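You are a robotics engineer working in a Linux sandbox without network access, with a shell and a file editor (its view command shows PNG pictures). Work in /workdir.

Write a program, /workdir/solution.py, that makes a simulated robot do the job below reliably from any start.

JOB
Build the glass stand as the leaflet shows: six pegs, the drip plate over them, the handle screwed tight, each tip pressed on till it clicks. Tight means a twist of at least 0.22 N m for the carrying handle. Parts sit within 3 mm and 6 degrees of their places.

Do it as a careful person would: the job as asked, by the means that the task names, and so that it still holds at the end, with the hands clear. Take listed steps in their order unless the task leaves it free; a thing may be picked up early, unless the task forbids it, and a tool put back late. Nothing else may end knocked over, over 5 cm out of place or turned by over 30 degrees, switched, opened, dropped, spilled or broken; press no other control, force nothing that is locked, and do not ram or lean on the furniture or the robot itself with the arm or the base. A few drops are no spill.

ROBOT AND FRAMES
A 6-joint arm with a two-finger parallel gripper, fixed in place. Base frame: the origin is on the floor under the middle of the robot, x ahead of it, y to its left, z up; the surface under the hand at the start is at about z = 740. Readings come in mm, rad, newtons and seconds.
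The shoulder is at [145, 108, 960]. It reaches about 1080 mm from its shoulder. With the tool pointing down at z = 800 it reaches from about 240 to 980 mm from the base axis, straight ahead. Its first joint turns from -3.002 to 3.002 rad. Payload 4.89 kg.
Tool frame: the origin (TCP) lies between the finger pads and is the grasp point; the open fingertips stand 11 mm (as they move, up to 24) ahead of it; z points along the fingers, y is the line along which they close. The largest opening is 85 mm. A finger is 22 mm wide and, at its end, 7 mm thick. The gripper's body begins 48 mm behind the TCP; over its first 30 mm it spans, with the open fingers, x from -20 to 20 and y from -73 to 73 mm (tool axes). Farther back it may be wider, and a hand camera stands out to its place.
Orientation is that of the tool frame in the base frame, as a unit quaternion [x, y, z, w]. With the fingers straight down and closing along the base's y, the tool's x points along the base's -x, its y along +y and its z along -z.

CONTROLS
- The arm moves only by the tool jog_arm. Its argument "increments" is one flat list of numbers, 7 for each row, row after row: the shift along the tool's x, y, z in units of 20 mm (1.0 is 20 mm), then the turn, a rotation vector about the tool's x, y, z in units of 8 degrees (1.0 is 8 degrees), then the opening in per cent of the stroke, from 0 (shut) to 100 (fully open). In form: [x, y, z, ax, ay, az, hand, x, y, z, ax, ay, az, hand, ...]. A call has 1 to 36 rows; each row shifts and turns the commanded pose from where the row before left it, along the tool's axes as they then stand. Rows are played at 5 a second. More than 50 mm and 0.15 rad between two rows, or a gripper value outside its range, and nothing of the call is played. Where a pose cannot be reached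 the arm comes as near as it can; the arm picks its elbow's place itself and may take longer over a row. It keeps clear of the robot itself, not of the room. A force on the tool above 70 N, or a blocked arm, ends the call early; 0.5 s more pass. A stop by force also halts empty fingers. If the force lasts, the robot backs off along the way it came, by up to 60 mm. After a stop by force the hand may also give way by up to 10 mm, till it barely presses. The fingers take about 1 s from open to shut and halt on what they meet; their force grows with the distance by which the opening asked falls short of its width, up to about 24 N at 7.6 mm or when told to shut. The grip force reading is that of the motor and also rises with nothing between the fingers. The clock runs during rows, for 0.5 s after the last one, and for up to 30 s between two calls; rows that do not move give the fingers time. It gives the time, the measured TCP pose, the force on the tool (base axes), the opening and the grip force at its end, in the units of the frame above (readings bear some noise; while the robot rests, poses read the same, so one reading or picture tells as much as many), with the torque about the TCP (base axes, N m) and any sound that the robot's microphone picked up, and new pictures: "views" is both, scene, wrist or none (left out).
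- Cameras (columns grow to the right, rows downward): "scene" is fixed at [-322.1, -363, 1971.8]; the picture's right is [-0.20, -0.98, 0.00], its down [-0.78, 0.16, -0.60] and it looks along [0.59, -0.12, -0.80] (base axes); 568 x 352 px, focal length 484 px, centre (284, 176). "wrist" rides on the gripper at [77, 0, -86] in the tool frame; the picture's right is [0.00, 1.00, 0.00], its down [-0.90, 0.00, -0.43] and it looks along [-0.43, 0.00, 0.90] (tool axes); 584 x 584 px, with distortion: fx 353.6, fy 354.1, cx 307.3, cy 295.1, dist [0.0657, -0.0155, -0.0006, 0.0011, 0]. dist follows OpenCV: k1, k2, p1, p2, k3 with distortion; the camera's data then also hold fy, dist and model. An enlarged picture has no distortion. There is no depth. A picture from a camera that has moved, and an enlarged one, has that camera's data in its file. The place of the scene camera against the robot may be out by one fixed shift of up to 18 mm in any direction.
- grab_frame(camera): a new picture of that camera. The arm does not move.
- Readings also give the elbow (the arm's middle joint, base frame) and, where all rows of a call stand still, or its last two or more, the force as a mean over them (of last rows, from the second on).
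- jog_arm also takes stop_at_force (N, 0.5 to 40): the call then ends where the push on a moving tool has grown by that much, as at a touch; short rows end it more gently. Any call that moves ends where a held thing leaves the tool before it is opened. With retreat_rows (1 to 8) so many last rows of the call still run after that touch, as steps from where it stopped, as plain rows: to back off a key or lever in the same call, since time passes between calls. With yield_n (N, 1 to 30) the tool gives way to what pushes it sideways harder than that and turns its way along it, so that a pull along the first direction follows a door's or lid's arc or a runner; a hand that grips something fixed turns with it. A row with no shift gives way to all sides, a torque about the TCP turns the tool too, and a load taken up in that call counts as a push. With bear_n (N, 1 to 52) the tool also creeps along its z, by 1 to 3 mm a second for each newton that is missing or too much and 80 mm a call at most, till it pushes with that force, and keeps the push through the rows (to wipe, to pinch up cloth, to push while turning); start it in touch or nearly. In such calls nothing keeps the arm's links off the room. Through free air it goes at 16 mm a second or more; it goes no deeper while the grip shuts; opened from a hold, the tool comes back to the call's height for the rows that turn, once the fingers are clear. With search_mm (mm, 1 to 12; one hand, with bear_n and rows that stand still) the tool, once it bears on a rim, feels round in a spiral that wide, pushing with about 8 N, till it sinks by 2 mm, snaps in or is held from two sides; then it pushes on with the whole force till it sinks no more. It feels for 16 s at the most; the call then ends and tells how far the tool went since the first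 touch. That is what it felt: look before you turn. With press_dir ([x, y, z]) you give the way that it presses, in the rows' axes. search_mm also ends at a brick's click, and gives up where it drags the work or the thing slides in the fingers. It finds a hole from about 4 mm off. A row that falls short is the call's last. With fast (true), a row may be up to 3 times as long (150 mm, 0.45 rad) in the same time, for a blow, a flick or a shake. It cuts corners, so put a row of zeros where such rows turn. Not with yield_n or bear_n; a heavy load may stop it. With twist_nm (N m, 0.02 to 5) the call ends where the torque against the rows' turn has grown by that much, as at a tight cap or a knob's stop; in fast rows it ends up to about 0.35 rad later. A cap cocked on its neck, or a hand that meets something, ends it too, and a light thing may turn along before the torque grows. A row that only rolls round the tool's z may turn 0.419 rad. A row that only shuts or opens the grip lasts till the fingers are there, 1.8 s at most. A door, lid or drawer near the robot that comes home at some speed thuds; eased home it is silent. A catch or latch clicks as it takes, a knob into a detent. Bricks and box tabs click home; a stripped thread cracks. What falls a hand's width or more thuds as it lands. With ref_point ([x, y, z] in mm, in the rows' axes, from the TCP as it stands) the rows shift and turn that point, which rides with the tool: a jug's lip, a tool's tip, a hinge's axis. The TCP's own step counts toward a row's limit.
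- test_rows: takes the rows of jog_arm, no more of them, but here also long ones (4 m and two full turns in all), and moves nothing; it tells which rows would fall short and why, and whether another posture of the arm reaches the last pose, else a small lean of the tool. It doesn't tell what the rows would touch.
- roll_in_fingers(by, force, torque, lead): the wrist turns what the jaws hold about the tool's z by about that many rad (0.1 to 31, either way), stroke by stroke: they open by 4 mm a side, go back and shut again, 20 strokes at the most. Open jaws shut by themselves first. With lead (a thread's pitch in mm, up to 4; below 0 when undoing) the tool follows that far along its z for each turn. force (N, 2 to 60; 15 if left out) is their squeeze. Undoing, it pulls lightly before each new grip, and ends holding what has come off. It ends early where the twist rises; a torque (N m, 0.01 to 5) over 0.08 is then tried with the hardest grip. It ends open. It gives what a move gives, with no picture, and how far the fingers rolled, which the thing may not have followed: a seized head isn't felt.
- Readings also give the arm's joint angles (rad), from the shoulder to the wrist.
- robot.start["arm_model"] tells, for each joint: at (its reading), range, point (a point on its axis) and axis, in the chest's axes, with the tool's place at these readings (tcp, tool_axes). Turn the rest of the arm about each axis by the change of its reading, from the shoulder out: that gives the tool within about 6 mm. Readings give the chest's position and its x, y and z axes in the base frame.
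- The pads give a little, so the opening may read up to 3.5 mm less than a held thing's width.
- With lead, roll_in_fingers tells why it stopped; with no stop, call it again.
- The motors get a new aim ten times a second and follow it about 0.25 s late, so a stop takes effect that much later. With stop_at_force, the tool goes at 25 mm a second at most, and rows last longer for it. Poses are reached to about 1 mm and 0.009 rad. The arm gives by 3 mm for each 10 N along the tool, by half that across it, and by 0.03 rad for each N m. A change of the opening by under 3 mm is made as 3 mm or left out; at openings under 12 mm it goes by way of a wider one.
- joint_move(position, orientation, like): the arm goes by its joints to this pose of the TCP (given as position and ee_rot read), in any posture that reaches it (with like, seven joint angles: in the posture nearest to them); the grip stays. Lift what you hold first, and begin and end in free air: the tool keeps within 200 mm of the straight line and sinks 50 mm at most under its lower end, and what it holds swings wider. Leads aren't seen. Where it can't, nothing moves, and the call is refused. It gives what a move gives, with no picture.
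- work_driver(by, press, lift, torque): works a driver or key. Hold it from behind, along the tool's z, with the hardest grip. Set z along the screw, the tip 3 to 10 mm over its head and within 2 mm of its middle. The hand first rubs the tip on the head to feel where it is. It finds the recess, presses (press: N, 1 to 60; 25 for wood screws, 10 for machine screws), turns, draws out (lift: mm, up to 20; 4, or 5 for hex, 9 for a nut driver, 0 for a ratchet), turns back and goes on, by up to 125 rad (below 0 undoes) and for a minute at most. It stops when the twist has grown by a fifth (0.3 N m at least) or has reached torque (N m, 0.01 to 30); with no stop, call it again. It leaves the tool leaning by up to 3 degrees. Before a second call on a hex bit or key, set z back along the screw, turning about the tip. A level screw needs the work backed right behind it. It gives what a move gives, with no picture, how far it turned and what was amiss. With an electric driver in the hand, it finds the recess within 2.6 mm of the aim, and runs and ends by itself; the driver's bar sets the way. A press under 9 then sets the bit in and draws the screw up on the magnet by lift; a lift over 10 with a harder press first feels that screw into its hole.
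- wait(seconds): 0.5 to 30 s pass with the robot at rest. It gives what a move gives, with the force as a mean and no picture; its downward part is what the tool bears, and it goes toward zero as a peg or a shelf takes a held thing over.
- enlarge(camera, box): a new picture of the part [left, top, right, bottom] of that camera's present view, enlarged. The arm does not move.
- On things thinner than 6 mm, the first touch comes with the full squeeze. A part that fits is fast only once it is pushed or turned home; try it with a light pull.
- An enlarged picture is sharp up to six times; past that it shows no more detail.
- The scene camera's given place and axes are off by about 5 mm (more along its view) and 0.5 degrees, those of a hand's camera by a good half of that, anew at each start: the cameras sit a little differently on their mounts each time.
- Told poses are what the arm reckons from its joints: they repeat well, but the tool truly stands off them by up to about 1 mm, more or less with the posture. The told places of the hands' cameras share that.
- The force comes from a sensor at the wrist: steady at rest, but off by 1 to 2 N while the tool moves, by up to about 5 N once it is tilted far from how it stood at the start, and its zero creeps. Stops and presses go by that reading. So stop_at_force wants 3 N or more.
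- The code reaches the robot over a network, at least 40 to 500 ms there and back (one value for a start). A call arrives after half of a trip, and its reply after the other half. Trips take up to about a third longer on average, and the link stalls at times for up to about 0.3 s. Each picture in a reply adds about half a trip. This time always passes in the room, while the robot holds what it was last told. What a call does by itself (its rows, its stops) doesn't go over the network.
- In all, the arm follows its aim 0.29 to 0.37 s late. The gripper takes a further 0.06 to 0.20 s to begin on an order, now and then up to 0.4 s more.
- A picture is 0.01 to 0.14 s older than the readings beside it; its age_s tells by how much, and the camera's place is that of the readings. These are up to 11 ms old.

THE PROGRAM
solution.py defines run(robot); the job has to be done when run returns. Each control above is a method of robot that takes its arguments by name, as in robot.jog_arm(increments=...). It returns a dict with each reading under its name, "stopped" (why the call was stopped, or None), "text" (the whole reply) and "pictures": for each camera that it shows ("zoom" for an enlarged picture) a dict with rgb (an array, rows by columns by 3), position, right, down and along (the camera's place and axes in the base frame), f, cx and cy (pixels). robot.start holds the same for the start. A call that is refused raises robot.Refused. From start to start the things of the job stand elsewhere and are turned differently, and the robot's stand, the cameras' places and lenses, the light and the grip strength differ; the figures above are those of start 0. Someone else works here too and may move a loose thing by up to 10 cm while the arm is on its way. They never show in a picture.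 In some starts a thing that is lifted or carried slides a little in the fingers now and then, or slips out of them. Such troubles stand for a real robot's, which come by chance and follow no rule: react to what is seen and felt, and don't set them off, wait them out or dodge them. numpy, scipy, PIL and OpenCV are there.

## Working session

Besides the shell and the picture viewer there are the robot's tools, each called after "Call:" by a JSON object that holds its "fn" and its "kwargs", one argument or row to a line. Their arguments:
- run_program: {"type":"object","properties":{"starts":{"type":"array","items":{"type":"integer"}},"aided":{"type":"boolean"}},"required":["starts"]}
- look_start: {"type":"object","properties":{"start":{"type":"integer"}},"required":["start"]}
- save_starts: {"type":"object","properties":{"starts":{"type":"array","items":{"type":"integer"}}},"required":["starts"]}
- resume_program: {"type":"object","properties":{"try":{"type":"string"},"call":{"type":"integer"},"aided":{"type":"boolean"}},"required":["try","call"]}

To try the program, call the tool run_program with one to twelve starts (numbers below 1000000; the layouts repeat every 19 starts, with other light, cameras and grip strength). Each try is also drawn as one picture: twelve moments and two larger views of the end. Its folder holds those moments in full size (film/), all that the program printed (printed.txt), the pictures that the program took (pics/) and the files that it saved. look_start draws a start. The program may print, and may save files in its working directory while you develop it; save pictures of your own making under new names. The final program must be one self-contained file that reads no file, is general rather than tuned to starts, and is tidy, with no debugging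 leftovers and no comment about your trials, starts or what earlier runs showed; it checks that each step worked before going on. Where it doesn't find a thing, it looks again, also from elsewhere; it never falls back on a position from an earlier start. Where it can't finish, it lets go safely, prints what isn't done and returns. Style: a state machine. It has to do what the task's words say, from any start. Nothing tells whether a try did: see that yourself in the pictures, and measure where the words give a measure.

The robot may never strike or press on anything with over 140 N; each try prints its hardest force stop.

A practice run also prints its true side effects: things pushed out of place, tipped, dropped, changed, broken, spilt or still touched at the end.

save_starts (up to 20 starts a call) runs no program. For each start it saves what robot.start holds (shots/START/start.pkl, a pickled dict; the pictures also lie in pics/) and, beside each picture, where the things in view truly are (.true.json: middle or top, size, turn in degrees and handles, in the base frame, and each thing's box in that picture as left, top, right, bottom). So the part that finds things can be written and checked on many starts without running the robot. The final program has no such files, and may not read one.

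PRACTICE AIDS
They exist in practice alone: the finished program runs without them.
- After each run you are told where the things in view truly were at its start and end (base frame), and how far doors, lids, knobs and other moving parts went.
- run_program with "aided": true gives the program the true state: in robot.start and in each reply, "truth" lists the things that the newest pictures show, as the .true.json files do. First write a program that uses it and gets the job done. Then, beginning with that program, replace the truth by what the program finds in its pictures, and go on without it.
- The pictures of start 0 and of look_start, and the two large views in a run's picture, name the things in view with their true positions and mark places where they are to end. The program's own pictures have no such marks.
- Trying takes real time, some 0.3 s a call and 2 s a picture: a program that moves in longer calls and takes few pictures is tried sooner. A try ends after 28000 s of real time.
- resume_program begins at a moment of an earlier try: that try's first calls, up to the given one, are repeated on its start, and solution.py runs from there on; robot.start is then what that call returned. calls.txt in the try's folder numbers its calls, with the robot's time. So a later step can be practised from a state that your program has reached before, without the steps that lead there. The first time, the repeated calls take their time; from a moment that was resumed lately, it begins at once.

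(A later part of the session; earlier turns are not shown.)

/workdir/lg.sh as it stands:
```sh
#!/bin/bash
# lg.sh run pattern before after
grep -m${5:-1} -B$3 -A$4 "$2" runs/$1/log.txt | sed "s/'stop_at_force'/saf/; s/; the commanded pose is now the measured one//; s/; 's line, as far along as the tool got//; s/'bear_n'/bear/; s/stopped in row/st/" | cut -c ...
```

Call:
{"fn": "run_program", "kwargs": {
  "starts": [193,194,195,196,197,198,199,200,201,202,203,204]
}}

```text
start 193: the program ran to its end; ended at 871 s after 381 calls; force stops 0; side effects: none; picture: runs/030_start193/film.png
truly, at the start (base frame, mm): chrome peg middle [433.0, -624.0, 813.0], turned -135.0 degrees; chrome peg middle [398.0, -660.0, 813.0], turned -135.0 degrees; chrome peg middle [363.0, -695.0, 813.0], turned -135.0 degrees; chrome peg middle [469.0, -660.0, 813.0], turned -135.0 degrees; chrome peg middle [433.0, -695.0, 813.0], turned -135.0 degrees; chrome peg middle [398.0, -730.0, 813.0], turned -135.0 degrees; drip plate middle [862.0, -249.0, 752.0], turned 86.0 degrees; carrying handle middle [737.0, -409.0, 758.0], turned 131.0 degrees; peg tip middle [590.0, -654.0, 750.0], turned 40.0 degrees; peg tip middle [392.0, -564.0, 750.0], turned 102.0 degrees; peg tip middle [540.0, -287.0, 750.0], turned 163.0 degrees; peg tip middle [272.0, -748.0, 750.0], turned -75.0 degrees; peg tip middle [329.0, -617.0, 750.0], turned 19.0 degrees; peg tip middle [293.0, -455.0, 750.0], turned -116.0 degrees; glass stand base middle [564.0, -465.0, 771.0], turned -135.0 degrees
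truly, at the end (base frame, mm): chrome peg middle [633.0, -407.0, 813.0], turned -141.0 degrees; chrome peg middle [648.0, -495.0, 813.0], turned -141.0 degrees; chrome peg middle [578.0, -552.0, 813.0], turned -140.0 degrees; chrome peg middle [549.0, -375.0, 813.0], turned -140.0 degrees; chrome peg middle [479.0, -432.0, 813.0], turned -140.0 degrees; chrome peg middle [494.0, -521.0, 813.0], turned -141.0 degrees; drip plate middle [563.0, -463.0, 778.0], turned 99.0 degrees; carrying handle middle [563.0, -464.0, 865.0], turned -169.0 degrees; peg tip middle [578.0, -552.0, 878.0], turned -20.0 degrees; peg tip middle [633.0, -407.0, 878.0], turned -153.0 degrees; peg tip middle [648.0, -495.0, 878.0], turned 117.0 degrees; peg tip middle [479.0, -432.0, 878.0], turned -75.0 degrees; peg tip middle [549.0, -375.0, 878.0], turned -53.0 degrees; peg tip middle [494.0, -521.0, 878.0], turned 79.0 degrees
The glass stand is built.

start 194: the program ran to its end; ended at 385 s after 214 calls; force stops 0; side effects: none; picture: runs/030_start194/film.png
truly, at the start (base frame, mm): chrome peg middle [398.0, -660.0, 813.0], turned -135.0 degrees; chrome peg middle [363.0, -695.0, 813.0], turned -135.0 degrees; chrome peg middle [328.0, -730.0, 813.0], turned -135.0 degrees; chrome peg middle [434.0, -695.0, 813.0], turned -135.0 degrees; chrome peg middle [398.0, -730.0, 813.0], turned -135.0 degrees; chrome peg middle [363.0, -766.0, 813.0], turned -135.0 degrees; drip plate middle [728.0, -286.0, 752.0], turned 96.0 degrees; carrying handle middle [344.0, -419.0, 758.0], turned -169.0 degrees; peg tip middle [230.0, -676.0, 750.0], turned -163.0 degrees; peg tip middle [328.0, -510.0, 750.0], turned 115.0 degrees; peg tip middle [563.0, -666.0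, 750.0], turned 7.0 degrees; peg tip middle [227.0, -569.0, 750.0], turned -17.0 degrees; peg tip middle [313.0, -644.0, 750.0], turned -101.0 degrees; peg tip middle [395.0, -868.0, 750.0], turned -146.0 degrees
truly, at the end (base frame, mm): chrome peg middle [592.0, -437.0, 813.0], turned -134.0 degrees; chrome peg middle [616.0, -524.0, 813.0], turned -135.0 degrees; chrome peg middle [552.0, -587.0, 813.0], turned -135.0 degrees; chrome peg middle [505.0, -414.0, 813.0], turned -134.0 degrees; chrome peg middle [442.0, -478.0, 813.0], turned -135.0 degrees; chrome peg middle [465.0, -564.0, 813.0], turned -135.0 degrees; drip plate middle [530.0, -501.0, 778.0], turned 105.0 degrees; carrying handle middle [662.0, -250.0, 815.0], turned 165.0 degrees; peg tip middle [328.0, -510.0, 750.0], turned 115.0 degrees; peg tip middle [563.0, -666.0, 750.0], turned 7.0 degrees; peg tip middle [395.0, -868.0, 750.0], turned -146.0 degrees; glass stand base middle [529.0, -500.0, 771.0], turned -135.0 degrees
fetch: there is no clear way
survey: there is no way to a place to look from
survey: there is no way to a place to look from
survey: there is no way to a place to look from
survey: there is no way to a place to look from
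survey: there is no way to a place to look from
survey: there is no way to a place to look from
survey: there is no way to a place to look from
survey: there is no way to a place to look from
survey: there is no way to a place to look from
survey: there is no way to a place to look from
survey: there is no way to a place to look from
survey: there is no way to a place to look from
survey: there is no way to a place to look from
survey: there is no way to a place to look from
survey: there is no way to a place to look from
survey: there is no way to a place to look from
survey: there is no way to a place to look from
survey: there is no way to a place to look from
survey: there is no way to a place to look from
Not done: 1 x handle, 6 x tip.

start 195: the program ran to its end; ended at 851 s after 367 calls; force stops 0; side effects: none; picture: runs/030_start195/film.png
truly, at the start (base frame, mm): chrome peg middle [433.0, -624.0, 813.0], turned -135.0 degrees; chrome peg middle [398.0, -660.0, 813.0], turned -135.0 degrees; chrome peg middle [363.0, -695.0, 813.0], turned -135.0 degrees; chrome peg middle [469.0, -660.0, 813.0], turned -135.0 degrees; chrome peg middle [433.0, -695.0, 813.0], turned -135.0 degrees; chrome peg middle [398.0, -730.0, 813.0], turned -135.0 degrees; drip plate middle [729.0, -203.0, 752.0], turned 37.0 degrees; carrying handle middle [434.0, -401.0, 758.0], turned -136.0 degrees; peg tip middle [185.0, -617.0, 750.0], turned 83.0 degrees; peg tip middle [529.0, -275.0, 750.0], turned -4.0 degrees; peg tip middle [317.0, -515.0, 750.0], turned -174.0 degrees; peg tip middle [417.0, -790.0, 750.0], turned 104.0 degrees; peg tip middle [326.0, -416.0, 750.0], turned -180.0 degrees; peg tip middle [244.0, -482.0, 750.0], turned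 -110.0 degrees
truly, at the end (base frame, mm): chrome peg middle [628.0, -402.0, 813.0], turned -135.0 degrees; chrome peg middle [651.0, -489.0, 813.0], turned -135.0 degrees; chrome peg middle [587.0, -552.0, 813.0], turned -135.0 degrees; chrome peg middle [541.0, -379.0, 813.0], turned -135.0 degrees; chrome peg middle [477.0, -442.0, 813.0], turned -135.0 degrees; chrome peg middle [500.0, -529.0, 813.0], turned -126.0 degrees; drip plate middle [564.0, -465.0, 778.0], turned 45.0 degrees; carrying handle middle [564.0, -465.0, 865.0], turned -148.0 degrees; peg tip middle [477.0, -442.0, 878.0], turned 174.0 degrees; peg tip middle [651.0, -489.0, 878.0], turned -34.0 degrees; peg tip middle [628.0, -402.0, 878.0], turned -54.0 degrees; peg tip middle [541.0, -379.0, 878.0], turned -76.0 degrees; peg tip middle [587.0, -552.0, 878.0], turned 121.0 degrees; peg tip middle [500.0, -529.0, 878.0], turned 68.0 degrees
The glass stand is built.

start 196: the program ran to its end; ended at 808 s after 376 calls; force stops 0; side effects: none; picture: runs/030_start196/film.png
truly, at the start (base frame, mm): chrome peg middle [363.0, -695.0, 813.0], turned -135.0 degrees; chrome peg middle [328.0, -730.0, 813.0], turned -135.0 degrees; chrome peg middle [292.0, -766.0, 813.0], turned -135.0 degrees; chrome peg middle [398.0, -730.0, 813.0], turned -135.0 degrees; chrome peg middle [363.0, -766.0, 813.0], turned -135.0 degrees; chrome peg middle [328.0, -801.0, 813.0], turned -135.0 degrees; drip plate middle [791.0, -268.0, 752.0], turned -173.0 degrees; carrying handle middle [560.0, -371.0, 758.0], turned -44.0 degrees; peg tip middle [454.0, -374.0, 750.0], turned 163.0 degrees; peg tip middle [335.0, -615.0, 750.0], turned -51.0 degrees; peg tip middle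 [276.0, -655.0, 750.0], turned -32.0 degrees; peg tip middle [472.0, -723.0, 750.0], turned -49.0 degrees; peg tip middle [577.0, -665.0, 750.0], turned -59.0 degrees; peg tip middle [187.0, -660.0, 750.0], turned 110.0 degrees
truly, at the end (base frame, mm): chrome peg middle [557.0, -472.0, 813.0], turned -135.0 degrees; chrome peg middle [580.0, -559.0, 813.0], turned -135.0 degrees; chrome peg middle [517.0, -623.0, 813.0], turned -135.0 degrees; chrome peg middle [470.0, -449.0, 813.0], turned -135.0 degrees; chrome peg middle [406.0, -513.0, 813.0], turned -135.0 degrees; chrome peg middle [430.0, -600.0, 813.0], turned -135.0 degrees; drip plate middle [493.0, -536.0, 778.0], turned 165.0 degrees; carrying handle middle [494.0, -536.0, 865.0], turned 4.0 degrees; peg tip middle [580.0, -559.0, 878.0], turned -78.0 degrees; peg tip middle [430.0, -600.0, 878.0], turned -170.0 degrees; peg tip middle [406.0, -513.0, 878.0], turned 89.0 degrees; peg tip middle [557.0, -472.0, 878.0], turned 148.0 degrees; peg tip middle [517.0, -623.0, 878.0], turned 121.0 degrees; peg tip middle [470.0, -449.0, 878.0], turned 79.0 degrees
The glass stand is built.

start 197: the program ran to its end; ended at 757 s after 395 calls; force stops 0; side effects: none; picture: runs/030_start197/film.png
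truly, at the start (base frame, mm): chrome peg middle [398.0, -589.0, 813.0], turned -135.0 degrees; chrome peg middle [363.0, -624.0, 813.0], turned -135.0 degrees; chrome peg middle [328.0, -660.0, 813.0], turned -135.0 degrees; chrome peg middle [434.0, -624.0, 813.0], turned -135.0 degrees; chrome peg middle [398.0, -660.0, 813.0], turned -135.0 degrees; chrome peg middle [363.0, -695.0, 813.0], turned -135.0 degrees; drip plate middle [760.0, -218.0, 752.0], turned -48.0 degrees; carrying handle middle [410.0, -246.0, 752.0], turned 50.0 degrees; peg tip middle [253.0, -410.0, 750.0], turned -162.0 degrees; peg tip middle [139.0, -576.0, 750.0], turned 31.0 degrees; peg tip middle [172.0, -716.0, 750.0], turned 53.0 degrees; peg tip middle [370.0, -378.0, 750.0], turned 179.0 degrees; peg tip middle [315.0, -404.0, 750.0], turned 54.0 degrees; peg tip middle [462.0, -575.0, 750.0], turned -7.0 degrees; glass stand base middle [529.0, -430.0, 771.0], turned -135.0 degrees
truly, at the end (base frame, mm): chrome peg middle [592.0, -366.0, 813.0], turned -135.0 degrees; chrome peg middle [616.0, -453.0, 813.0], turned -136.0 degrees; chrome peg middle [552.0, -517.0, 813.0], turned -135.0 degrees; chrome peg middle [505.0, -343.0, 813.0], turned -135.0 degrees; chrome peg middle [442.0, -407.0, 813.0], turned -135.0 degrees; chrome peg middle [465.0, -493.0, 813.0], turned -135.0 degrees; drip plate middle [528.0, -429.0, 778.0], turned -75.0 degrees; carrying handle middle [529.0, -430.0, 865.0], turned -177.0 degrees; peg tip middle [465.0, -493.0, 878.0], turned 35.0 degrees; peg tip middle [505.0, -343.0, 878.0], turned -44.0 degrees; peg tip middle [442.0, -406.0, 878.0], turned 68.0 degrees; peg tip middle [552.0, -517.0, 878.0], turned 85.0 degrees; peg tip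 middle [592.0, -366.0, 878.0], turned 169.0 degrees; peg tip middle [616.0, -453.0, 878.0], turned -70.0 degrees
fetch: the fingers closed to 0.0 mm on the tip
The glass stand is built.

start 198: the program ran to its end; ended at 776 s after 366 calls; force stops 0; side effects: none; picture: runs/030_start198/film.png
truly, at the start (base frame, mm): chrome peg middle [328.0, -518.0, 813.0], turned -135.0 degrees; chrome peg middle [292.0, -554.0, 813.0], turned -135.0 degrees; chrome peg middle [257.0, -589.0, 813.0], turned -135.0 degrees; chrome peg middle [363.0, -554.0, 813.0], turned -135.0 degrees; chrome peg middle [328.0, -589.0, 813.0], turned -135.0 degrees; chrome peg middle [292.0, -624.0, 813.0], turned -135.0 degrees; drip plate middle [610.0, -76.0, 752.0], turned -155.0 degrees; carrying handle middle [371.0, -207.0, 758.0], turned -1.0 degrees; peg tip middle [70.0, -588.0, 750.0], turned 72.0 degrees; peg tip middle [340.0, -683.0, 750.0], turned -137.0 degrees; peg tip middle [300.0, -288.0, 750.0], turned 171.0 degrees; peg tip middle [333.0, -446.0, 750.0], turned -72.0 degrees; peg tip middle [264.0, -336.0, 750.0], turned 29.0 degrees; peg tip middle [293.0, -402.0, 750.0], turned 53.0 degrees; glass stand base middle [458.0, -359.0, 771.0], turned -135.0 degrees; leaflet middle [657.0, -585.0, 873.0], turned -136.0 degrees
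truly, at the end (base frame, mm): chrome peg middle [522.0, -295.0, 813.0], turned -135.0 degrees; chrome peg middle [545.0, -382.0, 813.0], turned -135.0 degrees; chrome peg middle [481.0, -446.0, 813.0], turned -135.0 degrees; chrome peg middle [435.0, -272.0, 813.0], turned -135.0 degrees; chrome peg middle [371.0, -336.0, 813.0], turned -135.0 degrees; chrome peg middle [394.0, -422.0, 813.0], turned -136.0 degrees; drip plate middle [458.0, -358.0, 778.0], turned -135.0 degrees; carrying handle middle [458.0, -359.0, 865.0], turned 86.0 degrees; peg tip middle [371.0, -336.0, 878.0], turned 90.0 degrees; peg tip middle [435.0, -272.0, 878.0], turned 148.0 degrees; peg tip middle [522.0, -296.0, 878.0], turned -68.0 degrees; peg tip middle [545.0, -382.0, 878.0], turned -147.0 degrees; peg tip middle [394.0, -422.0, 878.0], turned -153.0 degrees; peg tip middle [481.0, -446.0, 878.0], turned -7.0 degrees
The glass stand is built.

start 199: the program ran to its end; ended at 780 s after 375 calls; force stops 0; side effects: none; picture: runs/030_start199/film.png
truly, at the start (base frame, mm): chrome peg middle [433.0, -554.0, 813.0], turned -135.0 degrees; chrome peg middle [398.0, -589.0, 813.0], turned -135.0 degrees; chrome peg middle [363.0, -624.0, 813.0], turned -135.0 degrees; chrome peg middle [469.0, -589.0, 813.0], turned -135.0 degrees; chrome peg middle [433.0, -624.0, 813.0], turned -135.0 degrees; chrome peg middle [398.0, -660.0, 813.0], turned -135.0 degrees; drip plate middle [664.0, -128.0, 752.0], turned -120.0 degrees; carrying handle middle [366.0, -280.0, 758.0], turned -152.0 degrees; peg tip middle [243.0, -456.0, 750.0], turned 104.0 degrees; peg tip middle [382.0, -718.0, 750.0], turned 138.0 degrees; peg tip middle [438.0,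 -795.0, 750.0], turned -4.0 degrees; peg tip middle [413.0, -339.0, 750.0], turned -148.0 degrees; peg tip middle [382.0, -410.0, 750.0], turned -50.0 degrees; peg tip middle [331.0, -535.0, 750.0], turned -163.0 degrees; glass stand base middle [564.0, -395.0, 771.0], turned -135.0 degrees; leaflet middle [787.0, -558.0, 873.0], turned -125.0 degrees
truly, at the end (base frame, mm): chrome peg middle [628.0, -331.0, 813.0], turned -135.0 degrees; chrome peg middle [651.0, -418.0, 813.0], turned -135.0 degrees; chrome peg middle [588.0, -481.0, 813.0], turned -135.0 degrees; chrome peg middle [541.0, -308.0, 813.0], turned -135.0 degrees; chrome peg middle [477.0, -371.0, 813.0], turned -135.0 degrees; chrome peg middle [500.0, -458.0, 813.0], turned -129.0 degrees; drip plate middle [563.0, -394.0, 778.0], turned -135.0 degrees; carrying handle middle [564.0, -395.0, 865.0], turned -156.0 degrees; peg tip middle [500.0, -458.0, 878.0], turned -76.0 degrees; peg tip middle [541.0, -308.0, 878.0], turned 44.0 degrees; peg tip middle [477.0, -371.0, 878.0], turned 10.0 degrees; peg tip middle [651.0, -418.0, 878.0], turned -174.0 degrees; peg tip middle [588.0, -481.0, 878.0], turned -110.0 degrees; peg tip middle [628.0, -331.0, 878.0], turned -43.0 degrees
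The glass stand is built.

start 200: the program ran to its end; ended at 800 s after 368 calls; force stops 0; side effects: none; picture: runs/030_start200/film.png
truly, at the start (base frame, mm): chrome peg middle [433.0, -624.0, 813.0], turned -135.0 degrees; chrome peg middle [398.0, -660.0, 813.0], turned -135.0 degrees; chrome peg middle [363.0, -695.0, 813.0], turned -135.0 degrees; chrome peg middle [469.0, -660.0, 813.0], turned -135.0 degrees; chrome peg middle [433.0, -695.0, 813.0], turned -135.0 degrees; chrome peg middle [398.0, -730.0, 813.0], turned -135.0 degrees; drip plate middle [796.0, -284.0, 752.0], turned -46.0 degrees; carrying handle middle [604.0, -185.0, 758.0], turned -87.0 degrees; peg tip middle [528.0, -727.0, 750.0], turned -21.0 degrees; peg tip middle [384.0, -572.0, 750.0], turned 56.0 degrees; peg tip middle [361.0, -482.0, 750.0], turned -166.0 degrees; peg tip middle [271.0, -631.0, 750.0], turned 78.0 degrees; peg tip middle [425.0, -377.0, 750.0], turned 15.0 degrees; peg tip middle [171.0, -592.0, 750.0], turned -155.0 degrees; glass stand base middle [564.0, -465.0, 771.0], turned -135.0 degrees
truly, at the end (base frame, mm): chrome peg middle [628.0, -402.0, 813.0], turned -135.0 degrees; chrome peg middle [651.0, -489.0, 813.0], turned -135.0 degrees; chrome peg middle [587.0, -552.0, 813.0], turned -135.0 degrees; chrome peg middle [541.0, -378.0, 813.0], turned -135.0 degrees; chrome peg middle [478.0, -442.0, 813.0], turned -135.0 degrees; chrome peg middle [500.0, -529.0, 813.0], turned -135.0 degrees; drip plate middle [564.0, -465.0, 778.0], turned -75.0 degrees; carrying handle middle [564.0, -465.0, 865.0], turned -174.0 degrees; peg tip middle [501.0, -529.0, 878.0], turned 159.0 degrees; peg tip middle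 [628.0, -402.0, 878.0], turned 175.0 degrees; peg tip middle [587.0, -552.0, 878.0], turned 135.0 degrees; peg tip middle [541.0, -378.0, 878.0], turned 3.0 degrees; peg tip middle [651.0, -489.0, 878.0], turned 4.0 degrees; peg tip middle [478.0, -442.0, 878.0], turned -139.0 degrees
The glass stand is built.

start 201: the program ran to its end; ended at 770 s after 399 calls; force stops 0; side effects: none; picture: runs/030_start201/film.png
truly, at the start (base frame, mm): chrome peg middle [469.0, -518.0, 813.0], turned -135.0 degrees; chrome peg middle [433.0, -554.0, 813.0], turned -135.0 degrees; chrome peg middle [398.0, -589.0, 813.0], turned -135.0 degrees; chrome peg middle [504.0, -554.0, 813.0], turned -135.0 degrees; chrome peg middle [469.0, -589.0, 813.0], turned -135.0 degrees; chrome peg middle [433.0, -624.0, 813.0], turned -135.0 degrees; drip plate middle [862.0, -133.0, 752.0], turned 64.0 degrees; carrying handle middle [537.0, -212.0, 758.0], turned -5.0 degrees; peg tip middle [413.0, -333.0, 750.0], turned 123.0 degrees; peg tip middle [550.0, -530.0, 750.0], turned -89.0 degrees; peg tip middle [592.0, -639.0, 750.0], turned -51.0 degrees; peg tip middle [410.0, -251.0, 750.0], turned 53.0 degrees; peg tip middle [689.0, -484.0, 750.0], turned 32.0 degrees; peg tip middle [530.0, -715.0, 750.0], turned -57.0 degrees; glass stand base middle [600.0, -359.0, 771.0], turned -135.0 degrees
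truly, at the end (base frame, mm): chrome peg middle [663.0, -296.0, 813.0], turned -135.0 degrees; chrome peg middle [686.0, -383.0, 813.0], turned -135.0 degrees; chrome peg middle [623.0, -446.0, 813.0], turned -135.0 degrees; chrome peg middle [576.0, -273.0, 813.0], turned -135.0 degrees; chrome peg middle [513.0, -336.0, 813.0], turned -135.0 degrees; chrome peg middle [536.0, -423.0, 813.0], turned -135.0 degrees; drip plate middle [599.0, -359.0, 778.0], turned 45.0 degrees; carrying handle middle [600.0, -359.0, 865.0], turned 105.0 degrees; peg tip middle [663.0, -296.0, 878.0], turned -116.0 degrees; peg tip middle [623.0, -446.0, 878.0], turned 166.0 degrees; peg tip middle [576.0, -273.0, 878.0], turned -6.0 degrees; peg tip middle [536.0, -423.0, 878.0], turned -126.0 degrees; peg tip middle [686.0, -382.0, 878.0], turned -87.0 degrees; peg tip middle [513.0, -336.0, 878.0], turned 18.0 degrees
fetch: the tip is no longer where it was seen
The glass stand is built.

start 202: the program ran to its end; ended at 728 s after 372 calls; force stops 0; side effects: none; picture: runs/030_start202/film.png
truly, at the start (base frame, mm): chrome peg middle [363.0, -554.0, 813.0], turned -135.0 degrees; chrome peg middle [328.0, -589.0, 813.0], turned -135.0 degrees; chrome peg middle [292.0, -624.0, 813.0], turned -135.0 degrees; chrome peg middle [398.0, -589.0, 813.0], turned -135.0 degrees; chrome peg middle [363.0, -624.0, 813.0], turned -135.0 degrees; chrome peg middle [328.0, -660.0, 813.0], turned -135.0 degrees; drip plate middle [653.0, -159.0, 752.0], turned -147.0 degrees; carrying handle middle [278.0, -466.0, 758.0], turned 80.0 degrees; peg tip middle [443.0, -710.0, 750.0], turned -45.0 degrees; peg tip middle [371.0, -247.0, 750.0], turned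 -177.0 degrees; peg tip middle [211.0, -549.0, 750.0], turned 38.0 degrees; peg tip middle [151.0, -515.0, 750.0], turned -85.0 degrees; peg tip middle [168.0, -401.0, 750.0], turned 146.0 degrees; peg tip middle [324.0, -325.0, 750.0], turned 84.0 degrees; glass stand base middle [494.0, -394.0, 771.0], turned -135.0 degrees
truly, at the end (base frame, mm): chrome peg middle [557.0, -331.0, 813.0], turned -135.0 degrees; chrome peg middle [580.0, -417.0, 813.0], turned -135.0 degrees; chrome peg middle [517.0, -481.0, 813.0], turned -135.0 degrees; chrome peg middle [470.0, -307.0, 813.0], turned -135.0 degrees; chrome peg middle [407.0, -371.0, 813.0], turned -135.0 degrees; chrome peg middle [430.0, -458.0, 813.0], turned -134.0 degrees; drip plate middle [493.0, -394.0, 778.0], turned -135.0 degrees; carrying handle middle [494.0, -394.0, 865.0], turned -155.0 degrees; peg tip middle [557.0, -331.0, 878.0], turned 60.0 degrees; peg tip middle [517.0, -481.0, 878.0], turned 124.0 degrees; peg tip middle [430.0, -458.0, 878.0], turned -143.0 degrees; peg tip middle [406.0, -371.0, 878.0], turned -71.0 degrees; peg tip middle [470.0, -307.0, 878.0], turned 73.0 degrees; peg tip middle [580.0, -417.0, 878.0], turned 54.0 degrees
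The glass stand is built.

start 203: the program ran to its end; ended at 770 s after 368 calls; force stops 0; side effects: none; picture: runs/030_start203/film.png
truly, at the start (base frame, mm): chrome peg middle [363.0, -554.0, 813.0], turned -135.0 degrees; chrome peg middle [328.0, -589.0, 813.0], turned -135.0 degrees; chrome peg middle [292.0, -624.0, 813.0], turned -135.0 degrees; chrome peg middle [398.0, -589.0, 813.0], turned -135.0 degrees; chrome peg middle [363.0, -624.0, 813.0], turned -135.0 degrees; chrome peg middle [328.0, -660.0, 813.0], turned -135.0 degrees; drip plate middle [716.0, -102.0, 752.0], turned -179.0 degrees; carrying handle middle [563.0, -238.0, 815.0], turned -143.0 degrees; peg tip middle [450.0, -180.0, 750.0], turned -21.0 degrees; peg tip middle [217.0, -670.0, 750.0], turned -156.0 degrees; peg tip middle [325.0, -262.0, 750.0], turned 48.0 degrees; peg tip middle [155.0, -527.0, 750.0], turned 61.0 degrees; peg tip middle [292.0, -417.0, 750.0], turned 125.0 degrees; peg tip middle [161.0, -593.0, 750.0], turned -128.0 degrees; glass stand base middle [494.0, -394.0, 771.0], turned -135.0 degrees; leaflet middle [726.0, -553.0, 873.0], turned -151.0 degrees
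truly, at the end (base frame, mm): chrome peg middle [557.0, -331.0, 813.0], turned -135.0 degrees; chrome peg middle [580.0, -418.0, 813.0], turned -135.0 degrees; chrome peg middle [516.0, -481.0, 813.0], turned -135.0 degrees; chrome peg middle [470.0, -307.0, 813.0], turned -135.0 degrees; chrome peg middle [406.0, -371.0, 813.0], turned -135.0 degrees; chrome peg middle [429.0, -458.0, 813.0], turned -135.0 degrees; drip plate middle [493.0, -394.0, 778.0], turned 165.0 degrees; carrying handle middle [494.0, -394.0, 865.0], turned -141.0 degrees; peg tip middle [557.0, -331.0, 878.0], turned 101.0 degrees; peg tip middle [406.0, -371.0, 878.0], turned -140.0 degrees; peg tip middle [517.0, -481.0, 878.0], turned -11.0 degrees; peg tip middle [429.0, -458.0, 878.0], turned -118.0 degrees; peg tip middle [580.0, -418.0, 878.0], turned 95.0 degrees; peg tip middle [470.0, -307.0, 878.0], turned 158.0 degrees
The glass stand is built.

start 204: the program ran to its end; ended at 854 s after 367 calls; force stops 0; side effects: none; picture: runs/030_start204/film.png
truly, at the start (base frame, mm): chrome peg middle [434.0, -553.0, 813.0], turned -135.0 degrees; chrome peg middle [398.0, -589.0, 813.0], turned -135.0 degrees; chrome peg middle [363.0, -624.0, 813.0], turned -135.0 degrees; chrome peg middle [469.0, -589.0, 813.0], turned -135.0 degrees; chrome peg middle [434.0, -624.0, 813.0], turned -135.0 degrees; chrome peg middle [398.0, -660.0, 813.0], turned -135.0 degrees; drip plate middle [783.0, -129.0, 752.0], turned -50.0 degrees; carrying handle middle [696.0, -282.0, 758.0], turned 107.0 degrees; peg tip middle [233.0, -513.0, 750.0], turned 150.0 degrees; peg tip middle [317.0, -471.0, 750.0], turned 40.0 degrees; peg tip middle [303.0, -364.0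, 750.0], turned -167.0 degrees; peg tip middle [548.0, -595.0, 750.0], turned 168.0 degrees; peg tip middle [394.0, -276.0, 750.0], turned 105.0 degrees; peg tip middle [282.0, -418.0, 750.0], turned -72.0 degrees
truly, at the end (base frame, mm): chrome peg middle [628.0, -331.0, 813.0], turned -135.0 degrees; chrome peg middle [651.0, -418.0, 813.0], turned -135.0 degrees; chrome peg middle [588.0, -481.0, 813.0], turned -135.0 degrees; chrome peg middle [541.0, -308.0, 813.0], turned -135.0 degrees; chrome peg middle [477.0, -371.0, 813.0], turned -134.0 degrees; chrome peg middle [501.0, -458.0, 813.0], turned -135.0 degrees; drip plate middle [564.0, -395.0, 778.0], turned -75.0 degrees; carrying handle middle [565.0, -394.0, 865.0], turned -149.0 degrees; peg tip middle [477.0, -371.0, 878.0], turned 165.0 degrees; peg tip middle [628.0, -331.0, 878.0], turned 159.0 degrees; peg tip middle [501.0, -458.0, 878.0], turned 13.0 degrees; peg tip middle [651.0, -418.0, 878.0], turned 139.0 degrees; peg tip middle [588.0, -481.0, 878.0], turned 44.0 degrees; peg tip middle [541.0, -308.0, 878.0], turned -146.0 degrees
The glass stand is built.
```

```bash
cd /workdir; W=260 ./lg.sh 030_start194 'no clear way' 26 12; W=200 ./lg.sh 030_start197 'TROUBLE' 9 4; W=200 ./lg.sh 030_start193 '== tighten' 0 42
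```

```text
  fit handle q0.60 d[-0.83  3.16 -0.03] tool[ 40.02   4.23 151.73] ax[-916.69  -24.52] 
  #180 [323.9] 5r g40  p[356.2, -411.2, 812.2] F[-0.2, 0.5, 1.1] Tz0.05 w34.4 j6 -1.126 
  #181 [326.4] 9r g40 {saf: 5} p[356.3, -410.9, 770.9] F[-0.6, 0.3, 0.9] Tz0.06 w34.4 j6 -1.117 
  #182 [328.2] 2r g0  p[356.3, -410.9, 770.9] F[-0.3, 0.3, 0.7] Tz0.06 w13.2 j6 -1.119 
== set_down #182 [328.2] 
  #184 [336.4] 36r g0  p[647.1, -281.5, 896.6] F[-1.6, -0.9, -3.0] Tz0.13 w13.2 j6 -0.506 
  #185 [337.8] 3r g0  p[647.1, -281.3, 875.8] F[-2.1, -0.5, -3.3] Tz0.06 w13.2 j6 -0.506 
  #186 pic
  fit handle q0.65 d[-4.79 -0.05  2.11] tool[77.93 -0.07 42.68] ax[-945.83    1.56] 
  fit handle q0.70 d[-5.24  0.01  2.31] tool[77.92  0.   42.18] ax[-946.38    1.4 ] 
  fit handle q0.35 d[-0.6  -0.06  0.07] tool[71.7  -0.05 44.52] ax[-922.88    0.18] 
  fit handle q0.66 d[-2.48 -0.85  4.83] tool[80.91 -0.87 46.51] ax[-925.28    7.  ] 
  fit handle q0.30 d[-3.9   0.71 -0.41] tool[92.7   0.67 50.12] ax[-930.91   -2.75] 
  fit handle q0.30 d[-1.97 -0.28  0.18] tool[97.79 -0.34 54.46] ax[-923.13    2.75] 
  #188 [341.6] 12r g0  p[644.8, -251.2, 872.2] F[-2.1, -0.7, -3.0] Tz0.1 w13.2 j6 -0.41 
  #189 pic
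  fit handle q0.78 d[-1.48  0.19 -0.12] tool[78.51  0.19 40.82] ax[-959.55    0.65] 
  fit handle q0.73 d[-1.23  0.18 -0.13] tool[78.44  0.18 41.06] ax[-957.89    0.92] 
  fit handle q0.40 d[-2.27  0.35 -1.5 ] tool[73.45  0.35 38.25] ax[-952.74    0.47] 
  fit handle q0.65 d[-3.04  0.18  4.11] tool[81.64  0.18 40.24] ax[-952.43    2.06] 
  fit handle q0.40 d[-0.95  0.37  0.65] tool[90.85  0.37 45.59] ax[-946.06    0.02] 
  fit handle q0.28 d[-1.05  0.32  0.3 ] tool[97.84  0.32 47.89] ax[-947.43    0.14] 
  #190 [343.6] 4r g0  p[642.4, -251.0, 839.6] F[-2.4, -1.0, -3.0] Tz0.15 w13.2 j6 -0.367 
  #191 [345.8] 11r g0 {saf: 4} p[642.5, -250.7, 829.1] F[-1.8, -1.6, -1.8] Tz0.19 w13.2 j6 -0.367 st 8: touch
  #192 [347.8] 2r g71  p[642.5, -250.6, 829.0] F[-2.4, -1.1, -2.3] Tz0.15 w60.5 j6 -0.367 
== fetch #192 [347.8] handle[ 660. -251.  816.]
!! TROUBLE fetch there is no clear way
== recover #192 [347.8] 
  #193 [349.2] 2r g71  p[642.5, -250.6, 829.0] F[-2.2, -1.3, -2.1] Tz0.19 w60.5 j6 -0.367 
  #195 [352.4] 11r g71  p[641.7, -250.1, 1100.9] F[-2.0, -1.1, -2.8] Tz0.14 w60.5 j6 -0.367 
== survey #195 [352.4] 
!! TROUBLE survey there is no way to a place to look from
== recover #195 [352.4] 
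  #196 [354.1] 2r g71  p[641.8, -250.1, 1100.8] F[-2.0, -0.8, -2.9] Tz0.1 w60.5 j6 -0.367 
== survey #196 [354.1] 
!! TROUBLE survey there is no way to a place to look from
== recover #196 [354.1] 
  #197 [355.8] 2r g71  p[641.7, -250.1, 1100.8] F[-2.1, -0.9, -2.9] Tz0.12 w60.5 j6 -0.367 
== survey #197 [355.8] 
== fetch #303 [596.9] tip[ 253. -409.  750.]
  #305 [602.6] 23r g52  p[252.4, -408.4, 817.4] F[0.2, 1.2, 0.0] Tz0.02 w44.5 j6 -2.217 
  #306 pic
  fit tip q1.00 d[ 0.39 -0.61  0.  ] tool[ 0.19 -1.47 77.83] ax[1.08 2.61] 
  #307 [604.0] 2r g52  p[253.6, -409.2, 809.3] F[0.1, 1.2, 0.3] Tz0.02 w44.5 j6 -2.215 
  #308 [605.1] 2r g52  p[252.5, -410.3, 808.5] F[0.4, 0.9, 0.1] Tz0.0 w44.5 j6 -2.217 
  #309 [606.2] 2r g52  p[253.2, -409.3, 808.3] F[0.0, 1.1, -0.1] Tz-0.01 w44.5 j6 -2.215 
  #310 [608.8] 9r g52 {saf: 5} p[253.1, -409.5, 766.5] F[0.2, 0.9, 0.1] Tz-0.02 w44.5 j6 -2.215 
  #311 [610.8] 2r g0  p[253.1, -409.5, 766.5] F[0.1, 0.9, 0.1] Tz-0.02 w0.0 j6 -2.215 
!! TROUBLE fetch the fingers closed to 0.0 mm on the tip
== recover #311 [610.8] 
  #312 [612.3] 2r g21  p[253.1, -409.5, 766.5] F[0.0, 1.0, 0.1] Tz-0.02 w17.9 j6 -2.215 
  #314 [615.7] 13r g21  p[253.0, -407.6, 1099.1] F[0.4, 0.7, -0.7] Tz0.0 w17.9 j6 -2.215 
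== survey #314 [615.7] 
== tighten #205 [436.9] 
  #206 [441.8] 19r g0 {bear: 4, 'twist_nm': 0.15} p[564.7, -465.9, 938.9] F[7.8, -4.6, 1.6] Tz-0.02 w36.0 j6 2.297 
  #207 [444.9] 2r g71  p[563.2, -467.3, 938.5] F[0.9, 0.6, -0.1] Tz0.01 w60.5 j6 2.299 
  #208 [453.1] 36r g71  p[562.0, -463.7, 935.8] F[0.3, 0.4, 0.3] Tz0.0 w60.5 j6 -1.257 
  #209 [458.4] 20r g71  p[562.0, -462.9, 935.6] F[0.1, -0.4, 0.2] Tz0.0 w60.5 j6 -2.599 
  #210 [459.8] 2r g71  p[563.7, -466.1, 935.5] F[-0.5, -0.3, 0.5] Tz0.0 w60.5 j6 -2.602 
  #211 [461.2] 2r g71  p[563.1, -463.9, 935.8] F[0.4, 0.3, 0.6] Tz0.0 w60.5 j6 -2.601 
  #212 [463.2] 2r g0  p[560.9, -464.2, 936.5] F[-7.7, 1.7, 1.2] Tz0.01 w35.6 j6 -2.602 
  #213 [470.7] 25r g0 {bear: 4, 'twist_nm': 0.15} p[559.4, -465.5, 936.3] F[-10.9, -2.4, 4.4] Tz0.01 w35.6 j6 2.295 
  #214 [473.4] 2r g71  p[557.6, -466.3, 935.5] F[0.6, -0.4, 0.9] Tz0.0 w60.1 j6 2.292 
  #215 [481.7] 36r g71  p[566.7, -463.2, 935.1] F[0.3, -0.3, 0.4] Tz0.0 w60.1 j6 -1.248 
  #216 [486.8] 20r g71  p[568.1, -462.9, 935.1] F[0.7, 0.1, 0.6] Tz0.0 w60.1 j6 -2.59 
  #217 [488.3] 2r g71  p[562.3, -465.5, 935.5] F[0.7, 0.0, 0.4] Tz0.0 w60.1 j6 -2.601 
  #218 [489.8] 2r g71  p[563.3, -464.1, 935.3] F[0.4, -0.1, 0.4] Tz0.01 w60.1 j6 -2.597 
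  #219 [491.8] 2r g0  p[560.7, -464.7, 935.8] F[-4.6, -2.4, 0.8] Tz-0.03 w35.3 j6 -2.606 
  #220 [498.2] 25r g0 {bear: 4, 'twist_nm': 0.15} p[560.0, -463.8, 935.2] F[-8.8, 1.0, 4.1] Tz0.04 w35.3 j6 2.292 
  #221 [500.7] 2r g71  p[560.0, -463.7, 935.1] F[0.5, -0.4, -0.4] Tz0.0 w60.5 j6 2.292 
  #222 [509.0] 36r g71  p[564.8, -464.8, 933.8] F[0.4, -0.3, 0.2] Tz0.01 w60.5 j6 -1.244 
  #223 [514.0] 20r g71  p[565.9, -465.3, 933.5] F[0.3, -0.3, 0.8] Tz0.0 w60.5 j6 -2.592 
  #224 [515.5] 2r g71  p[563.0, -464.2, 934.8] F[0.0, -0.5, 0.7] Tz0.0 w60.5 j6 -2.595 
  #225 [517.0] 2r g71  p[562.9, -465.4, 934.8] F[-0.1, -0.3, 0.5] Tz0.0 w60.5 j6 -2.595 
  #226 [519.1] 2r g0  p[561.6, -465.3, 935.0] F[-3.2, 0.2, 0.9] Tz-0.02 w35.6 j6 -2.595 
  #227 [525.1] 25r g0 {bear: 4, 'twist_nm': 0.15} p[562.7, -464.4, 934.2] F[0.1, 3.6, 4.5] Tz0.03 w35.6 j6 2.302 
  #228 [527.4] 2r g71  p[562.7, -464.3, 934.2] F[0.3, 0.0, 0.4] Tz0.0 w60.5 j6 2.302 
  #229 [535.6] 36r g71  p[563.5, -464.8, 934.9] F[0.2, 0.0, 0.3] Tz0.0 w60.5 j6 -1.25 
  #230 [540.6] 20r g71  p[563.0, -464.7, 935.7] F[0.5, -0.2, 0.0] Tz0.02 w60.5 j6 -2.597 
  #231 [542.8] 2r g0  p[561.9, -464.9, 936.2] F[-3.2, -0.1, 0.7] Tz0.0 w35.6 j6 -2.597 
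  #232 [548.8] 25r g0 {bear: 4, 'twist_nm': 0.15} p[562.5, -464.3, 935.0] F[-3.7, 4.4, 3.5] Tz0.05 w35.6 j6 2.293 
  #233 [551.1] 2r g71  p[562.5, -464.2, 935.0] F[0.1, 0.3, 0.8] Tz0.0 w60.1 j6 2.297 
  #234 [559.4] 36r g71  p[563.3, -464.8, 934.0] F[1.0, 0.1, 0.7] Tz0.0 w60.1 j6 -1.25 
  #235 [564.5] 20r g71  p[563.3, -464.8, 933.6] F[0.0, 0.2, 0.5] Tz0.01 w60.1 j6 -2.599 
  #236 [566.6] 2r g0  p[561.5, -465.4, 934.9] F[-4.2, -0.3, 1.4] Tz0.05 w35.3 j6 -2.599 
  #237 [569.9] 25r g0 {bear: 4, 'twist_nm': 0.15} p[562.1, -463.3, 934.5] F[2.4, -0.6, 0.6] Tz-0.19 w35.3 j6 -0.588 st 12: the torque grew by the amount asked
  #238 [571.5] 2r g0  p[562.1, -463.3, 934.5] F[0.3, -0.7, 0.3] Tz0.22 w35.3 j6 -0.56 
  #239 [572.9] 2r g0  p[562.1, -463.2, 934.5] F[3.4, -1.4, 1.4] Tz0.27 w34.9 j6 -0.515 
  #240 [574.4] 2r g0  p[562.1, -463.2, 934.5] F[4.1, -0.9, 0.6] Tz0.37 w34.9 j6 -0.466 
  #241 [575.8] 2r g0  p[562.1, -463.1, 934.5] F[3.7, -1.2, 0.6] Tz0.44 w34.9 j6 -0.422 
  #242 [577.2] 2r g0  p[562.0, -463.0, 934.5] F[2.7, -0.5, 0.6] Tz0.53 w34.9 j6 -0.375 
  #243 [579.1] 2r g71  p[561.8, -463.7, 934.2] F[-0.2, 0.0, 0.5] Tz0.01 w60.5 j6 -0.358 
  #245 [581.3] 3r g71  p[561.8, -463.7, 979.1] F[0.4, -0.3, -0.1] Tz-0.01 w60.5 j6 -0.358 
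  #246 [583.1] 4r g0  p[562.6, -464.5, 980.3] F[-0.3, -0.2, -0.1] Tz0.0 w0.0 j6 -0.419 
  #247 [584.5] 2r g0  p[562.6, -464.5, 980.3] F[-0.2, -0.2, -0.1] Tz-0.01 w0.0 j6 -0.419 
  #248 [586.0] 2r g0  p[563.6, -464.8, 980.3] F[-0.3, -0.4, 0.0] Tz0.0 w0.0 j6 -0.419 
```

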